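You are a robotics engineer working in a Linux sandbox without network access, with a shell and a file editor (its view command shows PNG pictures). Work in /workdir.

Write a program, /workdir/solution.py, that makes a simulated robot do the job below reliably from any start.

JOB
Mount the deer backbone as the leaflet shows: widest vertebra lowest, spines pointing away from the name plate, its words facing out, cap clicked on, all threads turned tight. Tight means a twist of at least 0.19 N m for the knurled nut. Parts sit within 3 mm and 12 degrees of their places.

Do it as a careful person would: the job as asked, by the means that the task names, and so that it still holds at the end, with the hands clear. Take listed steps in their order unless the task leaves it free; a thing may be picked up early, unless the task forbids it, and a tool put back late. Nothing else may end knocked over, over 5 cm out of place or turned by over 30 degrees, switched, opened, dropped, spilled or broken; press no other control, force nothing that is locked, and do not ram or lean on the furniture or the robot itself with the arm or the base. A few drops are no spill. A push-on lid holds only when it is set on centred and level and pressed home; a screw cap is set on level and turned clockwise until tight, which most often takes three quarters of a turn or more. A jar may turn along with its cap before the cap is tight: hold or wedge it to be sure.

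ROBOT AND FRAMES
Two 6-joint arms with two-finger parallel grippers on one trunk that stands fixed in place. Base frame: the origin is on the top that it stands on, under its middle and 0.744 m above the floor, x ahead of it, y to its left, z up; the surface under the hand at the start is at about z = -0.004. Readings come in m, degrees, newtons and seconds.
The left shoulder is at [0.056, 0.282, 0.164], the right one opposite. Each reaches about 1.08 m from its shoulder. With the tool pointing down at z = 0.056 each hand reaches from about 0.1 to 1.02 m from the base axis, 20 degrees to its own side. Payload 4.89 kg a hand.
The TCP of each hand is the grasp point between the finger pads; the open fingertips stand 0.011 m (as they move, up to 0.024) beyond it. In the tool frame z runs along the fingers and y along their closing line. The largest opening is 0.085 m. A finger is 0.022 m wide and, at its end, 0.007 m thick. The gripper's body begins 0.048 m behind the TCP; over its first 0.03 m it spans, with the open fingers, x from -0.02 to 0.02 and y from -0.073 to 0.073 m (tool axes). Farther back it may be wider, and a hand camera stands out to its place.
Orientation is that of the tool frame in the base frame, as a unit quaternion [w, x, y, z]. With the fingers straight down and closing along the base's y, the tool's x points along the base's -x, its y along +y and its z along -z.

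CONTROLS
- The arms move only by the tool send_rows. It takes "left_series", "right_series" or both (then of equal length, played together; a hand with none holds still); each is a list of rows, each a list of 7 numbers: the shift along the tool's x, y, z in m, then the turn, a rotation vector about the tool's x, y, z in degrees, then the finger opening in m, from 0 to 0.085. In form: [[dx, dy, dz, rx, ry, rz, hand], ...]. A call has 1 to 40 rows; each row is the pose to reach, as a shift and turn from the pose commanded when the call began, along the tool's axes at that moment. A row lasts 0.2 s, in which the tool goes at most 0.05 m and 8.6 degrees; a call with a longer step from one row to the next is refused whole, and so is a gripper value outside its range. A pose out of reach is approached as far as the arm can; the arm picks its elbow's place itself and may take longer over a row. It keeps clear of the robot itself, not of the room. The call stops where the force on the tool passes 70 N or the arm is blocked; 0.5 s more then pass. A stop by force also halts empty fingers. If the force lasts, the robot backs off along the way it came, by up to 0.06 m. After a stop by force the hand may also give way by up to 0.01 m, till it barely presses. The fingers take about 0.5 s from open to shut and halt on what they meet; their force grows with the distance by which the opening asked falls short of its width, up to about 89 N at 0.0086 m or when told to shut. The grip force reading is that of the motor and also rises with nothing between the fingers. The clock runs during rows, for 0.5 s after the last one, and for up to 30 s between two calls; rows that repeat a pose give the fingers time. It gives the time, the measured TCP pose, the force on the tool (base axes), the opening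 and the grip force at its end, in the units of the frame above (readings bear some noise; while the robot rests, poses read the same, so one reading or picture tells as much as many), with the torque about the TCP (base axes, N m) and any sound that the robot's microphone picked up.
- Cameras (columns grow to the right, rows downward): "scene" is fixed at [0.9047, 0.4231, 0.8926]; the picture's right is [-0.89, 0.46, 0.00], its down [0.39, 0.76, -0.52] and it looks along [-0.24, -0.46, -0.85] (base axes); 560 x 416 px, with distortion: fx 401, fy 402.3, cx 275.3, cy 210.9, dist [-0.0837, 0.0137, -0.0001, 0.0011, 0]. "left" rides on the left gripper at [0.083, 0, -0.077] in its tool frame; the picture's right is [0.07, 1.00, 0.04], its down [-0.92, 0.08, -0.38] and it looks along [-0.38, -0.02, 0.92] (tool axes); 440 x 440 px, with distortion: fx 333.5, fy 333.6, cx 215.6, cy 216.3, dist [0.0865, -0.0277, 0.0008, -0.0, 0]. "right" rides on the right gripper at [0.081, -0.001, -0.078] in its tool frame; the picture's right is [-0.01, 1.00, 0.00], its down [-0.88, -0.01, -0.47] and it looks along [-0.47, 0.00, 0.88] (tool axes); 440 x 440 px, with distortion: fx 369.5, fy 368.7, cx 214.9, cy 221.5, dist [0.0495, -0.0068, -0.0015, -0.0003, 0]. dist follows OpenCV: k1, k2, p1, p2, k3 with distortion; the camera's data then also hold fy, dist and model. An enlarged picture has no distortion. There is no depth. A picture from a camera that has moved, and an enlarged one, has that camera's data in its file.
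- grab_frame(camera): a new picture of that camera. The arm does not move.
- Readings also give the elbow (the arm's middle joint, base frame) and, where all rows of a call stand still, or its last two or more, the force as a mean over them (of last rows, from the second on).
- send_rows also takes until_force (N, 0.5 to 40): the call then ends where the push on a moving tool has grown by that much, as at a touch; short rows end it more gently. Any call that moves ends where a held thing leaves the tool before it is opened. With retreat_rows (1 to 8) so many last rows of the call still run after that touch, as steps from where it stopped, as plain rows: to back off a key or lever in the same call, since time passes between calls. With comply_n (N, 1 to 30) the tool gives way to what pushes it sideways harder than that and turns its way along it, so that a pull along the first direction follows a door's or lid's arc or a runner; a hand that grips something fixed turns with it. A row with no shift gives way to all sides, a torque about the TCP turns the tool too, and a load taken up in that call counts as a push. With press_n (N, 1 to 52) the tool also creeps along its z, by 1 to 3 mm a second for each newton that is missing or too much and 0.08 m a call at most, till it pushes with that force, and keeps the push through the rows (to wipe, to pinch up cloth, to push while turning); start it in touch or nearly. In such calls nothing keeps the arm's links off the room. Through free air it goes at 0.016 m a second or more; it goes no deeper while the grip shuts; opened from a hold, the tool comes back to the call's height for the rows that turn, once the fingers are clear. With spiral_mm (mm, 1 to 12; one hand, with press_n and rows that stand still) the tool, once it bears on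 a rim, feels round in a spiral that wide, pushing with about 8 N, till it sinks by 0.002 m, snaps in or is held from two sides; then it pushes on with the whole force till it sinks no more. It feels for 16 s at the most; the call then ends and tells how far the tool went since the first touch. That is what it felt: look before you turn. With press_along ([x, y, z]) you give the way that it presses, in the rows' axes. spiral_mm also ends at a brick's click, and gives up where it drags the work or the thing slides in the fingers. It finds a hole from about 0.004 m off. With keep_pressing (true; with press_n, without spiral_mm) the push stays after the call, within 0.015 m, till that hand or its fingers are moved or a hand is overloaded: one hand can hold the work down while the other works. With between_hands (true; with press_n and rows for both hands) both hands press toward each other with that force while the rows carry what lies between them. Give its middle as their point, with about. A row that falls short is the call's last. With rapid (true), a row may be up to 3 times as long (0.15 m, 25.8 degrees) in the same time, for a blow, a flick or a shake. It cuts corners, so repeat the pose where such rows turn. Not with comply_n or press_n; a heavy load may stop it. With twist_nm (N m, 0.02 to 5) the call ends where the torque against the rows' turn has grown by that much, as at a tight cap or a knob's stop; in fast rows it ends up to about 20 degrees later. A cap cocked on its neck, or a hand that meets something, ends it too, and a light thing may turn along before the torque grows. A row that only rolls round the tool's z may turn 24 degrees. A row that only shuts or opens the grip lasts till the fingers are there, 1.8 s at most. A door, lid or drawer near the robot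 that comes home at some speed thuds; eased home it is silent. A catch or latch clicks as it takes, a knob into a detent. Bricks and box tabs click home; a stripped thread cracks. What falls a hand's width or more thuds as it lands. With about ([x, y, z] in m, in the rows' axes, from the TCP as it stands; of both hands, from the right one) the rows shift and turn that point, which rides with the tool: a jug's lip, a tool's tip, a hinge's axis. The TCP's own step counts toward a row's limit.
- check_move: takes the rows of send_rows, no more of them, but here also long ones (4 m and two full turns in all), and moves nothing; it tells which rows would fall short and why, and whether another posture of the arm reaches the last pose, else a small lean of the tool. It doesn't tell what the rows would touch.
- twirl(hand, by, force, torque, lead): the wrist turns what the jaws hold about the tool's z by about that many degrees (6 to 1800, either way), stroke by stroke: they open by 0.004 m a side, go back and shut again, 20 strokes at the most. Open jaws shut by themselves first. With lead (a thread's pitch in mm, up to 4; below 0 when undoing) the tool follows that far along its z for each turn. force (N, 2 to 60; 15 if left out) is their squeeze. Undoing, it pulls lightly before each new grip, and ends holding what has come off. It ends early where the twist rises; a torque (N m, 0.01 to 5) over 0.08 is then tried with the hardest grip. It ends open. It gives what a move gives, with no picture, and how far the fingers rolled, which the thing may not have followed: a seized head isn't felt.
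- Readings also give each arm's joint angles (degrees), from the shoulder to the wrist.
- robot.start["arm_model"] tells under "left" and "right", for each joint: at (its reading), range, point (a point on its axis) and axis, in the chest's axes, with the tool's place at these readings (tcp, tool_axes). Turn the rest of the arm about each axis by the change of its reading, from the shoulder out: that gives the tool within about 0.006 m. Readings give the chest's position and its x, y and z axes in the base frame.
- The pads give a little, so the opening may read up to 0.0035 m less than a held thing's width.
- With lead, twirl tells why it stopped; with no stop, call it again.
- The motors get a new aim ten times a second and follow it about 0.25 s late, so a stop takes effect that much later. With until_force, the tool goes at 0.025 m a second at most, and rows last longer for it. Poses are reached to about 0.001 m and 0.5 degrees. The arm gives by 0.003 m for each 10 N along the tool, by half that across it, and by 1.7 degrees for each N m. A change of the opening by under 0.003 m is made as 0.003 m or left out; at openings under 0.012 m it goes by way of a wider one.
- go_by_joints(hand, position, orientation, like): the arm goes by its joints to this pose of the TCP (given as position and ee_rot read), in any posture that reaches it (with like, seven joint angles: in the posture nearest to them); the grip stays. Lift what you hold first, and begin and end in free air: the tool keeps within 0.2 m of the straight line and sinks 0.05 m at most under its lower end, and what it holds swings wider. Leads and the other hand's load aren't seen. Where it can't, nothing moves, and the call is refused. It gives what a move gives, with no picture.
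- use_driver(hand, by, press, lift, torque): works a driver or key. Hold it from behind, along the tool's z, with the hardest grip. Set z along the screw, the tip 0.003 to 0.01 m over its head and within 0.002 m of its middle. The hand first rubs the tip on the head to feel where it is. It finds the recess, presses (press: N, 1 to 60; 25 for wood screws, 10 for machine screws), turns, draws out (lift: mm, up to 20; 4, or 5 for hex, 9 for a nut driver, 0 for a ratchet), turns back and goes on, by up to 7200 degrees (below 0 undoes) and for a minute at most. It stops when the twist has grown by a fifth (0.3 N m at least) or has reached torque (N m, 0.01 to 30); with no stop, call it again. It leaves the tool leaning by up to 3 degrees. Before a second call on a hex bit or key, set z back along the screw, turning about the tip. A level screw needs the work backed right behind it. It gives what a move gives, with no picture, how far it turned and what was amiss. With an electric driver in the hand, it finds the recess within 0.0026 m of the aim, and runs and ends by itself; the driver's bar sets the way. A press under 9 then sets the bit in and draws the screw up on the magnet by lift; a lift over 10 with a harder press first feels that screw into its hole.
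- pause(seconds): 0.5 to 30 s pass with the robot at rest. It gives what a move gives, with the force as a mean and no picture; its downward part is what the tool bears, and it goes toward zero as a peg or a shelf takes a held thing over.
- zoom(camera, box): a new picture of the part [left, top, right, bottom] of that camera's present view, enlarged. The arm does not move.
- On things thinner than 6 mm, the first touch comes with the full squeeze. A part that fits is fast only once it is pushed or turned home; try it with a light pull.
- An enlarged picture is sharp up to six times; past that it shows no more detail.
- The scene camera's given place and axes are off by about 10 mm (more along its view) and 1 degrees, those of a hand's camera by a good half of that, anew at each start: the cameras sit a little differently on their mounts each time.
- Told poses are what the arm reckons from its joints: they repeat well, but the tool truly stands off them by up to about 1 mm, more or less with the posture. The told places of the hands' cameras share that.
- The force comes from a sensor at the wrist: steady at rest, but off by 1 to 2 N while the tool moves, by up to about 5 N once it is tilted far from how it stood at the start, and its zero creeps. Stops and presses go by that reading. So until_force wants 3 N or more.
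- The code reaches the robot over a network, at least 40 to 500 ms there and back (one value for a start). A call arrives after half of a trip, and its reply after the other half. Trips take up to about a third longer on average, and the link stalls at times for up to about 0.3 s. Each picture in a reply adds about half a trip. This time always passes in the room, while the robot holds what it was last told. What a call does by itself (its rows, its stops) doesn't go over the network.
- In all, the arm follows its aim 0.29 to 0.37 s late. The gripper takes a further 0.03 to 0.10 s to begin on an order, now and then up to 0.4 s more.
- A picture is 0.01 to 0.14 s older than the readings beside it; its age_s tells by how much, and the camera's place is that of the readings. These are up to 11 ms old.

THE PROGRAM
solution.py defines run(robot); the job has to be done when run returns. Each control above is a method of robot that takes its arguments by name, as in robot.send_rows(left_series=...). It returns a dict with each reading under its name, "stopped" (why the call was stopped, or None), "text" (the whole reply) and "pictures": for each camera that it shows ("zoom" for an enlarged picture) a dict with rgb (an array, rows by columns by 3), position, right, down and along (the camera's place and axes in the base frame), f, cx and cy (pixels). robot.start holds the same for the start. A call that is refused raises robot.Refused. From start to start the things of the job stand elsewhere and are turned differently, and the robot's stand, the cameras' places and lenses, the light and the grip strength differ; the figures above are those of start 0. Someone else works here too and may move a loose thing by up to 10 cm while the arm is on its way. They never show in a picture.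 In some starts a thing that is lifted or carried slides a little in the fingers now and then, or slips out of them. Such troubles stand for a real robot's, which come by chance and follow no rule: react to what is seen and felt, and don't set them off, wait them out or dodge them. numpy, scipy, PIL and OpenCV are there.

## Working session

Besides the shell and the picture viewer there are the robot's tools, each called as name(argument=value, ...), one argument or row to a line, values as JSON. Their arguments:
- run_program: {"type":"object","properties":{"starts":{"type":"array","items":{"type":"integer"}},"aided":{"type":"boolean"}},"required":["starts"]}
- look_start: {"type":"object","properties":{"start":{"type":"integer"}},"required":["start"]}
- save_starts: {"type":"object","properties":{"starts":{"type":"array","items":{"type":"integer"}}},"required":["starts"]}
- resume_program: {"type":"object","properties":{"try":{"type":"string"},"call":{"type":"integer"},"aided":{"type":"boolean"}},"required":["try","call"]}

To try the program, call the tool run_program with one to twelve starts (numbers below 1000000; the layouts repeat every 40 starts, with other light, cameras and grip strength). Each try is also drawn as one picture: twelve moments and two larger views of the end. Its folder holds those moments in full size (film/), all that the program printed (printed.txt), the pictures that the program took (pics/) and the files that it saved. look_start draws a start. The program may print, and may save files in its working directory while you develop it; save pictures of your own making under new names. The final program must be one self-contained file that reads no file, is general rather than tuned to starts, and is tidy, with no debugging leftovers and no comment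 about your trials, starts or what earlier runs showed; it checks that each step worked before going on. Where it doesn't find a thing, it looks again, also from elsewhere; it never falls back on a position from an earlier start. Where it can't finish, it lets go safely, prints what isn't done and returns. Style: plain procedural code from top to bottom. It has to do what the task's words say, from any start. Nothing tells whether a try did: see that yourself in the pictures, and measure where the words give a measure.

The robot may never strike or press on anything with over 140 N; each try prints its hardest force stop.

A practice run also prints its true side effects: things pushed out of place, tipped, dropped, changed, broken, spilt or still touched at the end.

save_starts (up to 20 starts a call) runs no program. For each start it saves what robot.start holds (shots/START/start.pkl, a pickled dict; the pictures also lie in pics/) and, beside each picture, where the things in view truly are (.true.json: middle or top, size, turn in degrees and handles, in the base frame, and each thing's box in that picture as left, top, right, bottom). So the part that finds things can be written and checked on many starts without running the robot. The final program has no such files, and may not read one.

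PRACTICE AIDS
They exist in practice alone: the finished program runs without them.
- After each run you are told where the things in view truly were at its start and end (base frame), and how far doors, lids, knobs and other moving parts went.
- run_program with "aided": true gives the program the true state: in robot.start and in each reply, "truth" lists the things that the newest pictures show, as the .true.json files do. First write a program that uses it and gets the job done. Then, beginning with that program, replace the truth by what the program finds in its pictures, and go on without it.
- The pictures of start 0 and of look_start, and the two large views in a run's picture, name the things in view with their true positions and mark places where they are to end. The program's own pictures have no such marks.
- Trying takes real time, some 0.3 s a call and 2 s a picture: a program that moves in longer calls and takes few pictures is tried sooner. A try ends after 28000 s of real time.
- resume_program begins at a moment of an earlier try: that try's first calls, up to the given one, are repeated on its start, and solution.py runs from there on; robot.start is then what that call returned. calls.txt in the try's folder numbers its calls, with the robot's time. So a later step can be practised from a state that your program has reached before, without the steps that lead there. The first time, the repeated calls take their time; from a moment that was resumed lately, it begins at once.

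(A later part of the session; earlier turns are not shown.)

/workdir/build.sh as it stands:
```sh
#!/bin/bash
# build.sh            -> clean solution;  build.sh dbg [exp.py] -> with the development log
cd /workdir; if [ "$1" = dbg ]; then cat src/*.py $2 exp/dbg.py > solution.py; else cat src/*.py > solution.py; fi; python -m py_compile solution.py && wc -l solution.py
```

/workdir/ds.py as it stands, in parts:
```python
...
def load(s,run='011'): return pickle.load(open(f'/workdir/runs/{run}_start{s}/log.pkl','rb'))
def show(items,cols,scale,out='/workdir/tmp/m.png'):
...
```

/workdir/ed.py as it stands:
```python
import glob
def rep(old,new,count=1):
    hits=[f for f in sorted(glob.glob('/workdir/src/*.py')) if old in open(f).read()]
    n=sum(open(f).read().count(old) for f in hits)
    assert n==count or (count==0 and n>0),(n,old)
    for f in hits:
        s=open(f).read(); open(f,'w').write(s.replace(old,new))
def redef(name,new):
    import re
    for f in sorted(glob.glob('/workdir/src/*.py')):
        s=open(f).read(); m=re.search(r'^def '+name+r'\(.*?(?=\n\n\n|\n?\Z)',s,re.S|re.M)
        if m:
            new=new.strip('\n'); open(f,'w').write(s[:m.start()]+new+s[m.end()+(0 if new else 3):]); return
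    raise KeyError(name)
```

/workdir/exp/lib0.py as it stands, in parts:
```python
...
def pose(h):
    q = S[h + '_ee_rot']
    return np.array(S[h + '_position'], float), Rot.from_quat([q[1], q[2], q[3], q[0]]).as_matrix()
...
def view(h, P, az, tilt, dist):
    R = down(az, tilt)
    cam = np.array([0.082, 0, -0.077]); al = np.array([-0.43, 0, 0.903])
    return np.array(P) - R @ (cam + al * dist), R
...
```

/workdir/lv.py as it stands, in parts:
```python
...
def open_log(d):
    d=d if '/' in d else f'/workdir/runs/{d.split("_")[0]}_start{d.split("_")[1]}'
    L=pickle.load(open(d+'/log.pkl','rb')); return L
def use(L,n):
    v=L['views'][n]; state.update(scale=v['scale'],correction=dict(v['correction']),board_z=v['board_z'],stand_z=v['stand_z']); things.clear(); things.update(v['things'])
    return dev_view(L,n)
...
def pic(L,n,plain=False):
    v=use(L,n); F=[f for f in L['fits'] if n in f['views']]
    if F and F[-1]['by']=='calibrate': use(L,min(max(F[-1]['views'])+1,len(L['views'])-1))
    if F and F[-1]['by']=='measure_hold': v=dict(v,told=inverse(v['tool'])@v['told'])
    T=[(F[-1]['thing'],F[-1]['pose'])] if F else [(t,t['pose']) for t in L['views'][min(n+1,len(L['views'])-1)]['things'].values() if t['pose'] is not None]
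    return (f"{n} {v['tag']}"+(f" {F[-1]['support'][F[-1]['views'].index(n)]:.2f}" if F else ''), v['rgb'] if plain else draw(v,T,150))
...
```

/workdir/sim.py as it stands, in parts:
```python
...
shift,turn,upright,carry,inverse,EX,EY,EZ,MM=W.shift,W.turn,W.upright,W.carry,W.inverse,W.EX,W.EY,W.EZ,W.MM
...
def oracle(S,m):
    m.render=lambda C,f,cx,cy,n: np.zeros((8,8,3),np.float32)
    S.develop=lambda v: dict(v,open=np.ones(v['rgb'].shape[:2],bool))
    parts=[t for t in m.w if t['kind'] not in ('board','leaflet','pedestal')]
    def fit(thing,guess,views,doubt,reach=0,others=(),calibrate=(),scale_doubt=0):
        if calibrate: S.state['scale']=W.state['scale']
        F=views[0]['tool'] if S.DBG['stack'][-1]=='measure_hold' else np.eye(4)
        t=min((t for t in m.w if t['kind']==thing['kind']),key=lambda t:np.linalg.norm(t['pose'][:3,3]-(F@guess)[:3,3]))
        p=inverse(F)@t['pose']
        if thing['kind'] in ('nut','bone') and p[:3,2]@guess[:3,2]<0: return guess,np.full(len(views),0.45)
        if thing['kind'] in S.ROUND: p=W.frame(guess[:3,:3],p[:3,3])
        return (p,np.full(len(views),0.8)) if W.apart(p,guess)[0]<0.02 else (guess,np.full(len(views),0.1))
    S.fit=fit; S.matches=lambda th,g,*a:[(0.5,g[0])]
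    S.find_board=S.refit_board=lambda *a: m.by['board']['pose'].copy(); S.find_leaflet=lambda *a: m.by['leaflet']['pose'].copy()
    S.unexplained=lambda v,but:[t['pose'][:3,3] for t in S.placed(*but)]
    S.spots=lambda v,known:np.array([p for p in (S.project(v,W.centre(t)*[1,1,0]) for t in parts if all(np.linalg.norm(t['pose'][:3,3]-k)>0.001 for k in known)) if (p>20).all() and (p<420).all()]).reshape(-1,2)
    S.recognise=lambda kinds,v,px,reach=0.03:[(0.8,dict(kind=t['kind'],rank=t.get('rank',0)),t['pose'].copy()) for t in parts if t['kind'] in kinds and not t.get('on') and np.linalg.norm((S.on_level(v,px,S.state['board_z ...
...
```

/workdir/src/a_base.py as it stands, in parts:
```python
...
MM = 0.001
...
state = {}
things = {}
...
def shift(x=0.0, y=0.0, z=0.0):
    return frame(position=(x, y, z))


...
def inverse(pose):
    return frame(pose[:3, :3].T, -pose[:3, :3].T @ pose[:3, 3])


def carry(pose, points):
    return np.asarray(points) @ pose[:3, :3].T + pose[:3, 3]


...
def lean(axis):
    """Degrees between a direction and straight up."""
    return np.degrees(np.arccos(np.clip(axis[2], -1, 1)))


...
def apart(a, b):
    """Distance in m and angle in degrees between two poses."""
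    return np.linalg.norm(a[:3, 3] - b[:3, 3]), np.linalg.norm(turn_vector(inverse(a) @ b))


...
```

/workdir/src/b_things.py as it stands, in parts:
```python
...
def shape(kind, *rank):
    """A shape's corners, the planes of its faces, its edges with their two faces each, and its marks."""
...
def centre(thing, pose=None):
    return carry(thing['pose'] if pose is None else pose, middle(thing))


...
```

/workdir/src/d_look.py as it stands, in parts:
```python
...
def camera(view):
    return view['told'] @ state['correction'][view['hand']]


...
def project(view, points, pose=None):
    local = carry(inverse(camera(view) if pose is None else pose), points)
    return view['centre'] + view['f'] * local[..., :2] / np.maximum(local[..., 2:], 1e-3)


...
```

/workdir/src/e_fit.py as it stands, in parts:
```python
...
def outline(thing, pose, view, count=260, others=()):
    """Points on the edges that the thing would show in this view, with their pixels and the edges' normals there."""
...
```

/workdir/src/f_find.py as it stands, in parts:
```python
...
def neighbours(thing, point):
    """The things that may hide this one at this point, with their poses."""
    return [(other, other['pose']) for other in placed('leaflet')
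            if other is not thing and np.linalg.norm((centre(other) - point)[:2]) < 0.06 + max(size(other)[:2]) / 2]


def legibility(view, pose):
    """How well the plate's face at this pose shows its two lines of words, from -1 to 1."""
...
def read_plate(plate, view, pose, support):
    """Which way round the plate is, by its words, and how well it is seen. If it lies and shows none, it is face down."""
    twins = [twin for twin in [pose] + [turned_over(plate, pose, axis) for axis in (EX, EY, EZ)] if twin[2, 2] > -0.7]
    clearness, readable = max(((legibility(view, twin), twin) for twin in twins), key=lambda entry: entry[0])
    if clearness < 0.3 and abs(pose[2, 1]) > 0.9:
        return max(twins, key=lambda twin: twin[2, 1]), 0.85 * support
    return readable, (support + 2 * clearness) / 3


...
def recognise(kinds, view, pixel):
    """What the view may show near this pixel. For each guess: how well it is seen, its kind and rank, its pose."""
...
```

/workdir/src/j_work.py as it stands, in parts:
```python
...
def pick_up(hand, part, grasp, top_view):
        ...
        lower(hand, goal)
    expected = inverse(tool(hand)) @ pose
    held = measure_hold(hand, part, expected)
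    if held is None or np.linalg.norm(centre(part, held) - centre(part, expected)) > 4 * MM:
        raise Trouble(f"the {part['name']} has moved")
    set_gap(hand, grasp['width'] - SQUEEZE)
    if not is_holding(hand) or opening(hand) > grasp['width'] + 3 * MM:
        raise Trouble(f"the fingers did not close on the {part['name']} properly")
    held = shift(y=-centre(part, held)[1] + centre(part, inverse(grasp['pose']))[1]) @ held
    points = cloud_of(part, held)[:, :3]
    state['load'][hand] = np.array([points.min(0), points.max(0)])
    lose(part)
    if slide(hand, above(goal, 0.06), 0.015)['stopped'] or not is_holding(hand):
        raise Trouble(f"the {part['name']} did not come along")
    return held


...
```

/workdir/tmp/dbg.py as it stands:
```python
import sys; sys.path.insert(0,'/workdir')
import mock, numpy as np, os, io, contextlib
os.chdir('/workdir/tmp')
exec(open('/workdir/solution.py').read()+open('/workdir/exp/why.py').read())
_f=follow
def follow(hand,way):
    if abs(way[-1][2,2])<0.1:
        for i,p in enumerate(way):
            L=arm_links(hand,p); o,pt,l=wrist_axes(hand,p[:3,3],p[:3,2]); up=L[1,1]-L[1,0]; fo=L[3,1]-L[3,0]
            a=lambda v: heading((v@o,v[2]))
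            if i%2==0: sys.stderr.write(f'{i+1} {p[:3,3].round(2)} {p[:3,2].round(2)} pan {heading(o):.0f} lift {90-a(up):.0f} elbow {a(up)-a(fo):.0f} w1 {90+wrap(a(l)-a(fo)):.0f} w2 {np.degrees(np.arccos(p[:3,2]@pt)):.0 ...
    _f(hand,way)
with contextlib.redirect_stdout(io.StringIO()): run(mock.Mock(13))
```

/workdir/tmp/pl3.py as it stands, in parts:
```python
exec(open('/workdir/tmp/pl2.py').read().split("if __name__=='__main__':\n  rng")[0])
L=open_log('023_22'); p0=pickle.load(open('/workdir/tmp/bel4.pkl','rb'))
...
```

```bash
cd /workdir && export OMP_NUM_THREADS=1 && cat > tmp/t.py <<'EOF'
exec(open('/workdir/lv.py').read().split("if __name__")[0])
L=open_log('023_21')
first=min(v['n'] for v in L['views'] if v['things']['name plate']['pose'] is not None)-1
P=[pic(L,n) for n in (first,189,191,193,194,197,198)]
L=open_log('023_23'); P.append(pic(L,191))
show(P,4,0.8)
EOF
python tmp/t.py; cat tmp/fp.py
```

```text
exec(open('/workdir/lv.py').read().split("if __name__")[0])
for d in sys.argv[1:]:
  L=open_log(d); out=[]
  for v in L['views']:
    if 'scan' not in v['tag'] and 'look_closely' not in v['tag']: continue
    T=[t for t in v['truth'] or [] if 'plate' in t['name']]
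    H=L['things']['holder']['pose']
    def near(p):
        q=np.linalg.inv(v['told'])@np.r_[p,1]; return (abs(q[:2]/q[2]*v['f']+v['centre']-220)<110).all()
    true=bool(T) and near(T[0]['centre'])
    if not true and not (H is not None and near(H[:3,3])): continue
    w=use(L,v['n']); things['name plate']['pose']=None
    (s,m,p),(hs,_,_)=recognise(['plate','holder'],w,np.array([220,220.]))
    ok=true and np.linalg.norm(centre(m,p)-T[0]['centre'])<0.01
    out.append(f"{v['n']}{v['tag'][-1]}:{'T' if ok else 'F'}{s:.2f}/{legibility(w,p):.2f}/l{lean(p[:3,2]):.0f}/h{hs:.2f}")
  print(d,' '.join(out[:22]))
```

View /workdir/tmp/m.png

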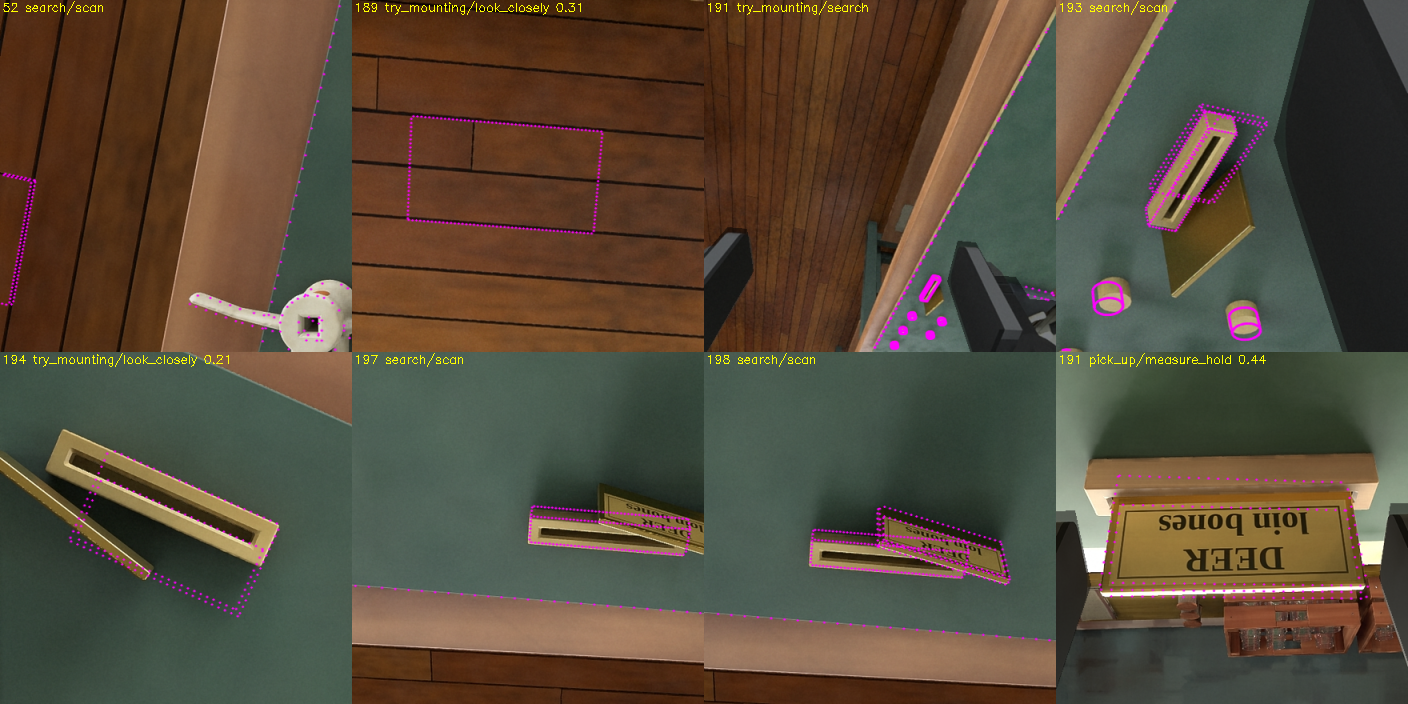

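```bash
cd /workdir && export OMP_NUM_THREADS=1 && sed -n 66,78p src/b_things.py && cat > tmp/pc.py <<'EOF'
exec(open('/workdir/lv.py').read().split("if __name__")[0])
rp=read_plate
for run in sys.argv[1:]:
    L=open_log(run); C=[]
    good=[f['pose'] for f in L['fits'] if f['by']=='pick_up' and f['thing']['kind']=='plate' and f['support'].min()>0.45]
    def read_plate(plate,view,pose,support):
        p,s=rp(plate,view,pose,support)
        if s[0]>0.3:
            true=any(np.linalg.norm(centre(plate,p)-centre(plate,g))<0.012 and apart(p,g)[1]<15 for g in good)
            x,z=np.meshgrid(np.arange(-38,38,0.25),np.arange(-8,42,0.25))
            y=-1.5 if (camera(view)[:3,3]-p[:3,3])@p[:3,1]<0 else 1.5
            px=project(view,carry(p,np.dstack([x,np.full_like(x,y),z])*MM*state['scale']))
            face=cv2.remap(view['rgb'],px.astype(np.float32),None,cv2.INTER_LINEAR,borderMode=cv2.BORDER_REPLICATE)
            iv=outline(plate,p,view,others=neighbours(plate,centre(plate,p)))['in_view']
            if not any(c['n']==view['n'] and apart(c['pose'],p)[0]<0.003 and apart(c['pose'],p)[1]<5 and c['score']>=s[0]-0.02 for c in C):
                C.append(dict(run=run,n=view['n'],pose=p,support=support[0],score=s[0],true=true,face=face,back=y>0,iv=iv,leg=legibility(view,p)))
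        return p,s
    for V in L['views']:
        if 'scan' in V['tag'] or 'look_closely' in V['tag']:
            v=use(L,V['n'])
            if state['stand_z'] and v['f']>700:
                things['name plate']=dict(things['name plate'],pose=None)
                recognise(['plate'],v,np.array([220,220.]))
            v.pop('rgb'); v.pop('tones'); v['cache']={}
    pickle.dump(C,open(f'/workdir/tmp/pc_{run}.pkl','wb')); print(run,len(C),sum(c['true'] for c in C),flush=True)
EOF
(timeout 570 python tmp/pc.py 023_20 023_21 023_23 023_24 021_1 021_10 021_4 020_49 020_50 > tmp/r1.txt 2>&1 &) ; timeout 570 python tmp/pc.py 021_6 022_2 022_4 022_6 022_9 020_84 020_91 019_11 019_14; sleep 5; cat tmp/r1.txt
```

```text
def cap_shape():
    return [lathe((6.63, 0), (7.30, 5), (7.31, 9), (6.73, 13), (4.01, 17), (0.5, 18.73))], []


def plate_shape():
    label = rectangle(55.17, 20.75, -1.5, 19.43)[:, [0, 2, 1]]
    return [block(58.43, 2.96, 0, 31.4)], [(label, -EY, 0)]


def holder_shape():
    return [block(70.7, 13.6, 0, 9)], []


021_6 43 21
022_2 28 0
022_4 93 25
022_6 43 28
022_9 28 6
020_84 19 9
020_91 10 3
019_11 6 0
019_14 3 0
023_20 16 9
023_21 25 7
023_23 29 20
023_24 29 11
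```

```bash
cd /workdir && export OMP_NUM_THREADS=1 && sleep 120; cat tmp/r1.txt | tail -5; cat > tmp/pc2.py <<'EOF'
import pickle,glob,cv2,numpy as np,sys
from scipy import ndimage
C=[c for f in sorted(glob.glob('/workdir/tmp/pc_*.pkl')) for c in pickle.load(open(f,'rb'))]
x,z=np.meshgrid(np.arange(-38,38,0.25),np.arange(-8,42,0.25))
unit=lambda v:v/(np.linalg.norm(v)+1e-12)
def feats(c):
    face=c['face']; s=np.s_[78:140,56:248]; X,Z=x[s],z[s]
    words=(np.abs(X)<11.4)&(Z>21)|(np.abs(X)<18)&(np.abs(Z-14.4)<2.2)
    dark=-np.log(face[s].sum(2)+20.0); strokes=np.abs(ndimage.gaussian_filter(dark,(2,1.5),order=(0,1)))
    bands=[(ndimage.gaussian_filter(i,(3,8))-ndimage.gaussian_filter(i,14)).ravel() for i in (dark,strokes,1.0*words)]
    c['dark']=unit(bands[0])@unit(bands[2]); c['str']=unit(bands[1])@unit(bands[2])
    d=np.maximum(np.abs(x)-29.2,np.abs(z-15.7)-15.7); f=np.log(face+20.0)@np.array([[0.2,1,0.4],[0.25,-1,0.4],[0.15,0,-0.8]])
    own=np.median(f[d<-2],0); dev=np.linalg.norm(f-own,axis=2)
    c['plain']=1-np.percentile(dev[d<-2],90)/np.percentile(dev[d>3],30)
for c in C: feats(c)
def sheet(S,cols=9):
    T=[]
    for c in S:
        im=cv2.resize(c['face'][::-1],None,fx=0.5,fy=0.5,interpolation=cv2.INTER_AREA); im=np.vstack([im,np.zeros((26,im.shape[1],3),np.uint8)])
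        cv2.putText(im,f"{c['run']} {c['n']} {'T' if c['true'] else ''} i{c['iv']:.1f}",(1,110),0,0.36,(255,255,0)); cv2.putText(im,f"s{c['support']:.2f} "+(f"p{c['plain']:.2f}" if c['back'] else f"d{c['dark']:.2f} k{c['str']:.2f}"),(1,123),0,0.36,(255,255,255)); T.append(im)
    T+=[T[0]*0]*(-len(T)%cols)
    cv2.imwrite('/workdir/tmp/m.png',np.vstack([np.hstack(T[k:k+cols]) for k in range(0,len(T),cols)])[...,::-1])
if __name__=='__main__':
    B=sorted([c for c in C if c['back'] and c['score']>0.4],key=lambda c:-c['score'])
    F=[c for c in C if not c['back'] and c['score']>0.42]
    F.sort(key=lambda c:c['str'])
    print(len(B),len(F)); print(np.round([c['str'] for c in F],2))
    sheet(B[::max(1,len(B)//22)][:27]+F[:45])
EOF
python tmp/pc2.py
```

```text
023_24 29 11
021_1 198 22
021_10 59 14
021_4 52 17
020_49 29 5
107 186
[-0.57 -0.41 -0.26 -0.24 -0.21 -0.2  -0.14 -0.13 -0.09 -0.09 -0.02 -0.02
 -0.01 -0.01 -0.01  0.    0.01  0.04  0.05  0.08  0.09  0.09  0.1   0.1
  0.11  0.11  0.12  0.15  0.16  0.17  0.18  0.18  0.18  0.2   0.21  0.23
  0.25  0.27  0.28  0.29  0.3   0.3   0.32  0.33  0.34  0.36  0.36  0.37
  0.37  0.38  0.39  0.4   0.4   0.4   0.43  0.44  0.45  0.45  0.45  0.45
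  0.46  0.48  0.49  0.49  0.49  0.49  0.49  0.5   0.51  0.51  0.52  0.52
  0.52  0.53  0.54  0.56  0.56  0.57  0.57  0.58  0.59  0.6   0.6   0.61
  0.61  0.61  0.61  0.64  0.64  0.64  0.64  0.65  0.65  0.65  0.66  0.66
  0.67  0.68  0.68  0.68  0.69  0.7   0.7   0.7   0.7   0.7   0.71  0.71
  0.71  0.71  0.72  0.73  0.73  0.73  0.73  0.73  0.75  0.75  0.75  0.75
  0.76  0.77  0.77  0.78  0.79  0.79  0.81  0.81  0.81  0.81  0.81  0.82
  0.82  0.82  0.82  0.83  0.83  0.83  0.83  0.83  0.84  0.84  0.85  0.85
  0.85  0.85  0.85  0.86  0.87  0.87  0.87  0.88  0.88  0.88  0.88  0.88
  0.89  0.89  0.89  0.89  0.89  0.89  0.89  0.89  0.89  0.9   0.9   0.9
  0.9   0.9   0.9   0.9   0.9   0.9   0.9   0.9   0.91  0.91  0.91  0.91
  0.91  0.91  0.91  0.91  0.92  0.92]
```

View /workdir/tmp/m.png

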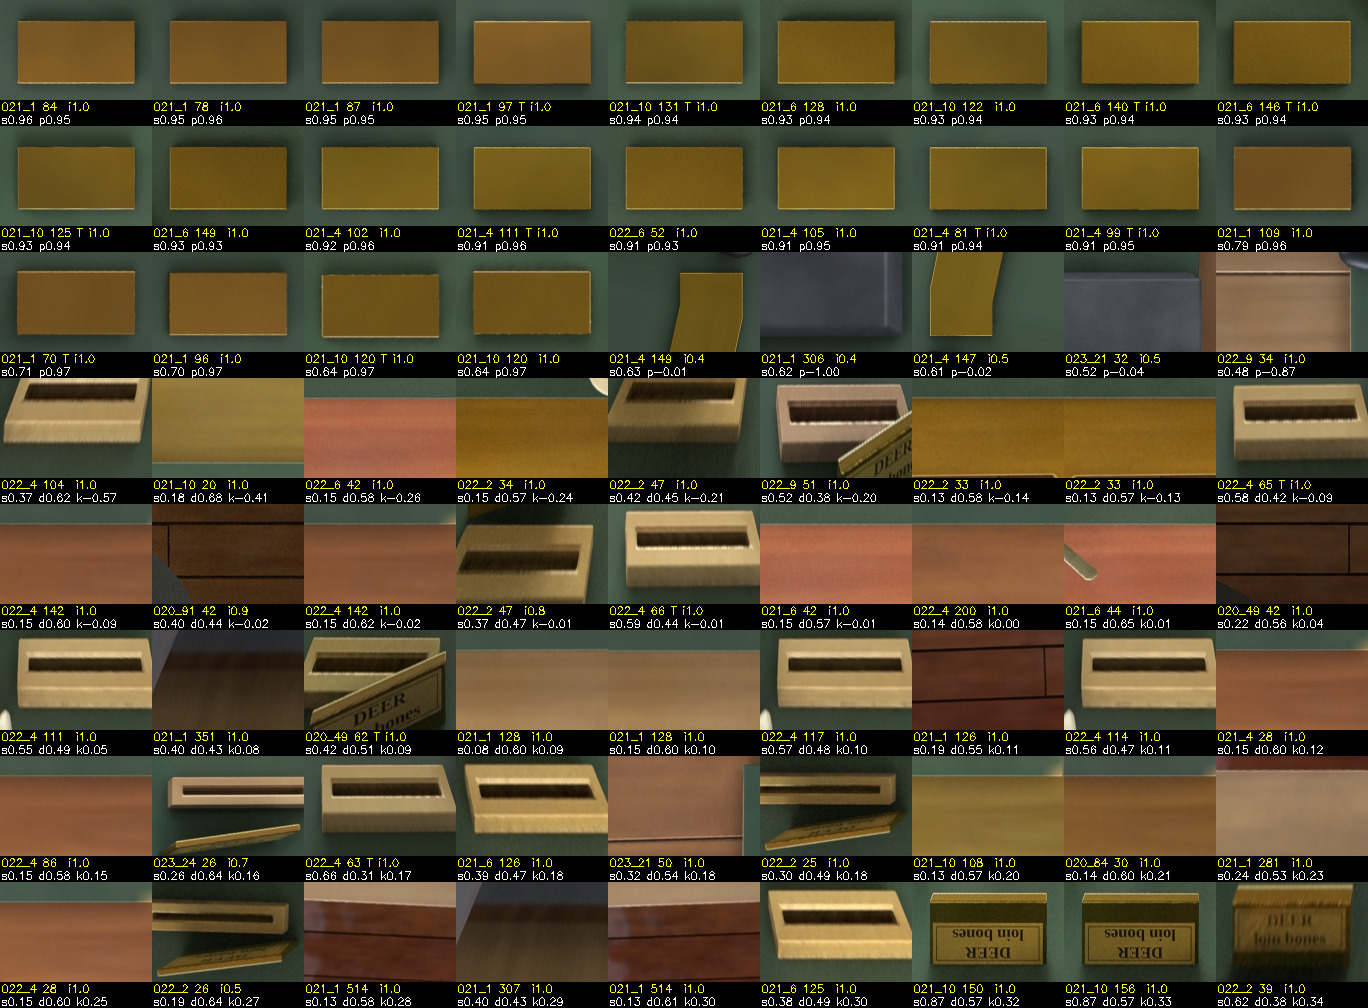

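```bash
cd /workdir && export OMP_NUM_THREADS=1 && sed -i 's/    sheet(B\[::max.*/    sheet(F[45:108])/; s/print(np.round(\[c\[.str.\] for c in F\],2))//' tmp/pc2.py && python tmp/pc2.py
```

```text
107 186
```

View /workdir/tmp/m.png

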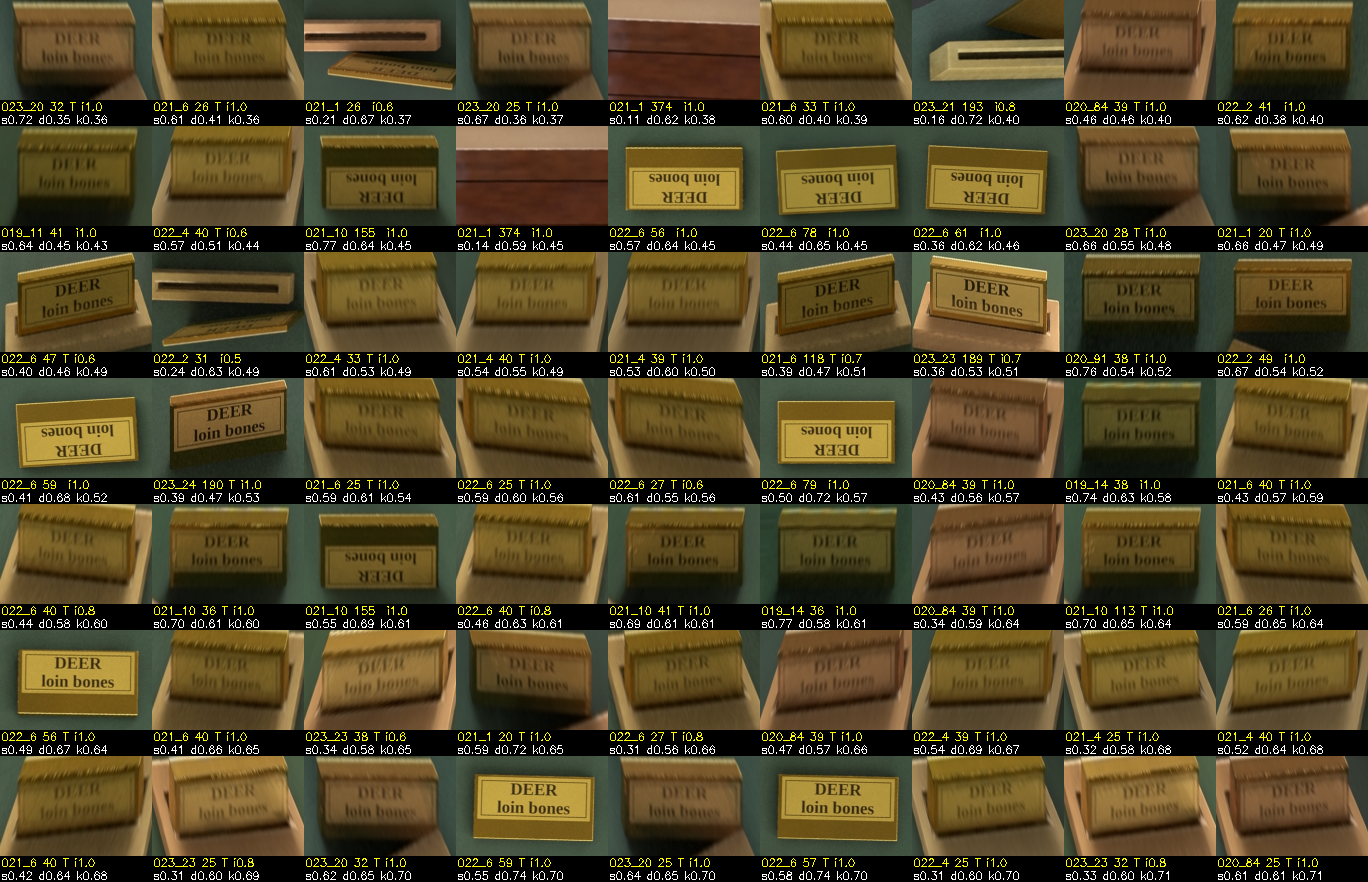

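```bash
cd /workdir && export OMP_NUM_THREADS=1 && cat > tmp/edit.py <<'EOF'
from ed import *
redef('legibility','''def plate_face(view, pose, x, z):
    """The view's tones at these places on the plate's face, given in mm."""
    pixels = project(view, carry(pose, np.dstack([x, np.full_like(x, -1.5), z]) * MM * state['scale']))
    return cv2.remap(view['tones'], pixels.astype(np.float32), None, cv2.INTER_LINEAR, borderMode=cv2.BORDER_REPLICATE)


def legibility(view, pose):
    """How well the plate's face at this pose shows its two lines of words, dark and full of strokes; from -1 to 1."""
    if unit(camera(view)[:3, 3] - pose[:3, 3]) @ pose[:3, 1] > -0.2:
        return -1.0
    x, z = np.meshgrid(np.arange(-24, 24, 0.25), np.arange(11.5, 27, 0.25))
    dark = -plate_face(view, pose, x, z)[..., 0]
    strokes = np.abs(ndimage.gaussian_filter(dark, (2, 1.5), order=(0, 1)))
    words = (np.abs(x) < 11.4) & (z > 21) | (np.abs(x) < 18) & (np.abs(z - 14.4) < 2.2)
    bands = [unit((ndimage.gaussian_filter(image, (3, 8)) - ndimage.gaussian_filter(image, 14)).ravel())
             for image in (dark, strokes, 1.0 * words)]
    return min(bands[0] @ bands[2], bands[1] @ bands[2])


def is_blank(view, pose):
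    """Whether the plate at this pose shows as a patch of one colour, which differs from that around it."""
    x, z = np.meshgrid(np.arange(-38.0, 38), np.arange(-8.0, 42))
    face, outside = plate_face(view, pose, x, z), np.maximum(np.abs(x) - 29.2, np.abs(z - 15.7) - 15.7)
    oddness = np.linalg.norm(face - np.median(face[outside < -3], 0), axis=2)
    return np.percentile(oddness[outside < -3], 80) < 0.5 * np.percentile(oddness[outside > 3], 30)
''')
rep("    if clearness < 0.3 and abs(pose[2, 1]) > 0.9:\n","    if clearness < 0.4 and abs(pose[2, 1]) > 0.9 and is_blank(view, pose):\n")
rep("""    held = shift(y=-centre(part, held)[1] + centre(part, inverse(grasp['pose']))[1]) @ held
""","""    x, _, z = centre(part, held)
    held = shift(*([x, centre(part, inverse(grasp['pose']))[1], z] - centre(part, expected))) @ expected
""")
EOF
PYTHONPATH=. python tmp/edit.py && sed -n 50,54p src/a_base.py && cat > tmp/pc3.py <<'EOF'
exec(open('/workdir/lv.py').read().split("if __name__")[0])
for run in sys.argv[1:]:
    L=open_log(run); C=pickle.load(open(f'/workdir/tmp/pc_{run}.pkl','rb')); out=[]
    for n in sorted({c['n'] for c in C if c['score']>0.44})[:28]:
        old=max(c['score']*min(1,1.5*c['iv']) for c in C if c['n']==n)
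        v=use(L,n); things['name plate']=dict(things['name plate'],pose=None)
        (s,m,p),=recognise(['plate'],v,np.array([220,220.]))
        if abs(s-old)>0.05: out.append(f"{n}:{old:.2f}>{s:.2f}/l{lean(p[:3,2]):.0f}")
    print(run,*out,flush=True)
EOF
(python tmp/pc3.py 023_20 023_21 023_23 023_24 021_1 021_10 > tmp/r1.txt 2>&1 &) ; python tmp/pc3.py 021_4 021_6 022_2 022_4 022_6 022_9 020_84 020_91; sleep 3; cat tmp/r1.txt
```

```text
def unit(vector):
    return vector / np.maximum(np.linalg.norm(vector, axis=-1, keepdims=True), 1e-12)


021_4 28:0.45>0.12/l83 39:0.58>0.53/l0 147:0.36>0.13/l90 149:0.37>0.13/l90 151:0.37>0.13/l90
021_6 44:0.48>0.10/l90 125:0.46>0.17/l0 126:0.44>0.17/l0
022_2 26:0.40>0.24/l5 28:0.15>0.02/l90 31:0.37>0.24/l5
022_4 28:0.45>0.18/l98 65:0.47>0.27/l0 66:0.49>0.28/l3 104:0.54>0.18/l3 111:0.51>0.23/l0 114:0.50>0.22/l0 117:0.51>0.21/l6 142:0.46>0.14/l97
022_6
022_9
020_84 30:0.45>0.17/l98
020_91
023_20
023_21 32:0.31>0.09/l99 50:0.46>0.27/l90 193:0.53>0.20/l90
023_23
023_24 26:0.51>0.12/l90
021_1 128:0.45>0.13/l81 306:0.34>0.11/l90 374:0.45>0.27/l90 514:0.45>0.30/l90
021_10 20:0.51>0.16/l0 150:0.67>0.50/l0 155:0.68>0.58/l0 156:0.67>0.50/l0
```

```bash
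cd /workdir && export OMP_NUM_THREADS=1 && cat all.sh; (OR=1 timeout 400 python sim.py 3 2>&1 | tail -3 > tmp/r1.txt &); timeout 560 python sim.py 5 2>&1 | tail -4; cat tmp/r1.txt
```

```text
#!/bin/bash
# all.sh starts... : oracle mock on two cores
cd /workdir; export OMP_NUM_THREADS=1
printf '%s\n' "$@" | xargs -P2 -I{} sh -c 'OR=${OR-1} python sim.py {} > tmp/out{}.txt 2>&1'
for s in "$@"; do grep -v '^t ' tmp/out$s.txt | grep -v 'Not mounted: \[\]' | uniq -c | cut -c1-170; done
Trouble: not found: name plate
Not done: the vertebra 1 is not mounted; the cork disc 1 is not mounted; the vertebra 2 is not mounted; the cork disc 2 is not mounted; the vertebra 3 is not mounted; the cork disc 3 is not mounted; the vertebra 4 is not mounted; the cork disc 4 is not mounted; the vertebra 5 is not mounted; the cork disc 5 is not mounted; the vertebra 6 is not mounted; the nut is not mounted; the cap is not mounted; the name plate is not mounted; the nut is not tight; the cap has not clicked; the leaflet was not seen back in its place
t 160.5000000000003 calls 138 views 104 cpu 204
START 5 sim time 161 calls 34 pics 104 cpu 209.6 on 0 leaflet [0. 0.]
KeyError: 'glare'
t 134.75000000000006 calls 91 views 54 cpu 12
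START 3 sim time 135 calls 37 pics 5020_50 481 0
 0 leaflet [0.06 3.57]
```

```bash
cd /workdir && grep -n "plate\|'open'" sim.py mock.py | cut -c1-220
```

```text
sim.py:12:KIND={'slate':'stand','loin ':'bone','cork ':'disc','name ':'plate','knurl':'nut','acorn':'cap'}
sim.py:13:COL=dict(stand=(70,72,85),bone=(215,205,175),disc=(160,110,70),nut=(170,140,50),cap=(35,35,38),plate=(150,110,40),holder=(120,80,50),pedestal=(90,70,50),leaflet=(250,250,245),board=(60,95,80))
sim.py:35:            if k=='plate': w.append(dict(kind='holder',pose=upright([c[0],c[1],z],t['yaw'])))
sim.py:64:                p=carry(inverse(T)@t['pose'],np.vstack([W.shape_of(t)['cloud'],*([W.line([x,y,0],[x,y,0.0314],0.0005) for x in (-.0292,.0292) for y in (-.0015,.0015)] if t['kind']=='plate' else []),*W.shape_of(
sim.py:82:                    if t['kind']=='plate' and np.hypot(loc[0,3],loc[1,3]-W.SLOT_Y*k)<0.002: low=loc[2,3]-W.SLOT_FLOOR*k
sim.py:105:        elif t['kind']=='plate' and np.hypot(loc[0,3],loc[1,3]-W.SLOT_Y*k)<0.004 or np.hypot(*loc[:2,3])<0.004:
sim.py:111:            up={'plate':z if z[2]>0.997 else R[:,1]*np.sign(R[2,1]),'cap':side}.get(t['kind'],side if z[2]<0.2 else z)
sim.py:156:            for j,(loop,nor,dep) in enumerate(marks+([(np.array([[-a,-1.5,z0],[a,-1.5,z0],[a,-1.5,z1],[-a,-1.5,z1]]),-EY,0.01) for a,z0,z1 in ((11.4,21,26),(18,12.2,16.6))] if t['kind']=='plate' else [])):
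sim.py:158:                col=np.array(COL[t['kind']])*(0.25 if dep else 1.4 if t['kind'] in ('plate','cap') else 0.65)
sim.py:173:    w+=moved(B,('disc','pedestal','plate','holder'))
```

```bash
cd /workdir && export OMP_NUM_THREADS=1 && grep -n "open=\|develop" sim.py | cut -c1-260; python - <<'EOF'
s=open('sim.py').read()
s=s.replace("[(np.array([[-a,-1.5,z0],[a,-1.5,z0],[a,-1.5,z1],[-a,-1.5,z1]]),-EY,0.01) for a,z0,z1 in ((11.4,21,26),(18,12.2,16.6))]","[(np.array([[u,-1.5,z0],[u+1.2,-1.5,z0],[u+1.2,-1.5,z1],[u,-1.5,z1]]),-EY,0.01) for a,z0,z1 in ((11.4,21,26),(18,12.2,16.6)) for u in np.arange(-a,a,2.4)]")
s=s.replace("open=np.ones(","glare=np.zeros((440,440),bool),open=np.ones(")
open('sim.py','w').write(s)
EOF
grep -n "legib" sim.py | cut -c1-200; (OR=1 timeout 400 python sim.py 3 2>&1 | tail -3 > tmp/r2.txt &); timeout 560 python sim.py 5 2>&1 | tail -4 | cut -c1-300; cat tmp/r2.txt
```

```text
189:    S.develop=lambda v: dict(v,open=np.ones(v['rgb'].shape[:2],bool))
  SIM leaflet at [0.   0.06]
The backbone is mounted.
t 837.7000000000008 calls 537 views 191 cpu 169
START 5 sim time 838 calls 346 pics 191 cpu 168.9 on 14 leaflet [0.   0.06]
KeyError: 'tones'
t 732.4500000000005 calls 466 views 167 cpu 34
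START 3 sim time 733 calls 299 pics 167 cpu 33.4 on 13 leaflet [0.06 3.57]
```

```bash
cd /workdir && export OMP_NUM_THREADS=1 && sed -n 186,192p sim.py | cut -c1-220 && sed -i "s/S.develop=lambda v: dict(v,glare=/S.develop=lambda v: dict(v,tones=np.zeros((440,440,3),np.float32),glare=/" sim.py && timeout 500 ./all.sh 3 7 12 13; pgrep -af "python" | head
```

```text
    m.w=w; m.by={t['kind']:t for t in w}; print('  MIX',a,b,c,'stand',(st['pose'][:2,3]*1000).round(),round(W.heading((inverse(F)@st['pose'])[:3,0]))); return m
def oracle(S,m):
    m.render=lambda C,f,cx,cy,n: np.zeros((8,8,3),np.float32)
    S.develop=lambda v: dict(v,glare=np.zeros((440,440),bool),open=np.ones(v['rgb'].shape[:2],bool))
    parts=[t for t in m.w if t['kind'] not in ('board','leaflet','pedestal')]
    def fit(thing,guess,views,doubt,reach=0,others=(),calibrate=(),scale_doubt=0):
        if calibrate: S.state['scale']=W.state['scale']
      1   SIM leaflet at [0.06 3.57]
      1   SIM leaflet at [0.   0.08]
      1 The backbone is mounted.
      1 START 3 sim time 806 calls 329 pics 178 cpu 59.1 on 14 leaflet [0.   0.08]
      1   SIM leaflet at [0.12 5.53]
      1   SIM leaflet at [0.   0.03]
      1 The backbone is mounted.
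      1 START 7 sim time 797 calls 324 pics 180 cpu 134.6 on 14 leaflet [0.   0.03]
      1   SIM released bone from 0.0 up [-0. -0.  1.]
      1   SIM released bone from -0.0 up [0. 0. 1.]
      1   SIM released cap from -0.0 up [-0. -1.  0.]
      1 The backbone is mounted.
      1 START 12 sim time 862 calls 346 pics 187 cpu 49.6 on 14 leaflet [0. 0.]
      1   SIM leaflet at [0.04 0.01]
      1   SIM leaflet at [0.04 0.23]
      1   SIM leaflet at [0.   0.04]
      1 The backbone is mounted.
      1 START 13 sim time 839 calls 344 pics 182 cpu 39.6 on 14 leaflet [0.   0.04]
```

```bash
cd /workdir && rm -rf old/src10 && cp -r src old/src10 && ./build.sh dbg && python -c "import ast;ast.parse(open('solution.py').read())" && wc -l solution.py && df -h /workdir | tail -1
```

```text
2249 solution.py
2249 solution.py
/dev/vda        252G   11G   71G  13% /
```

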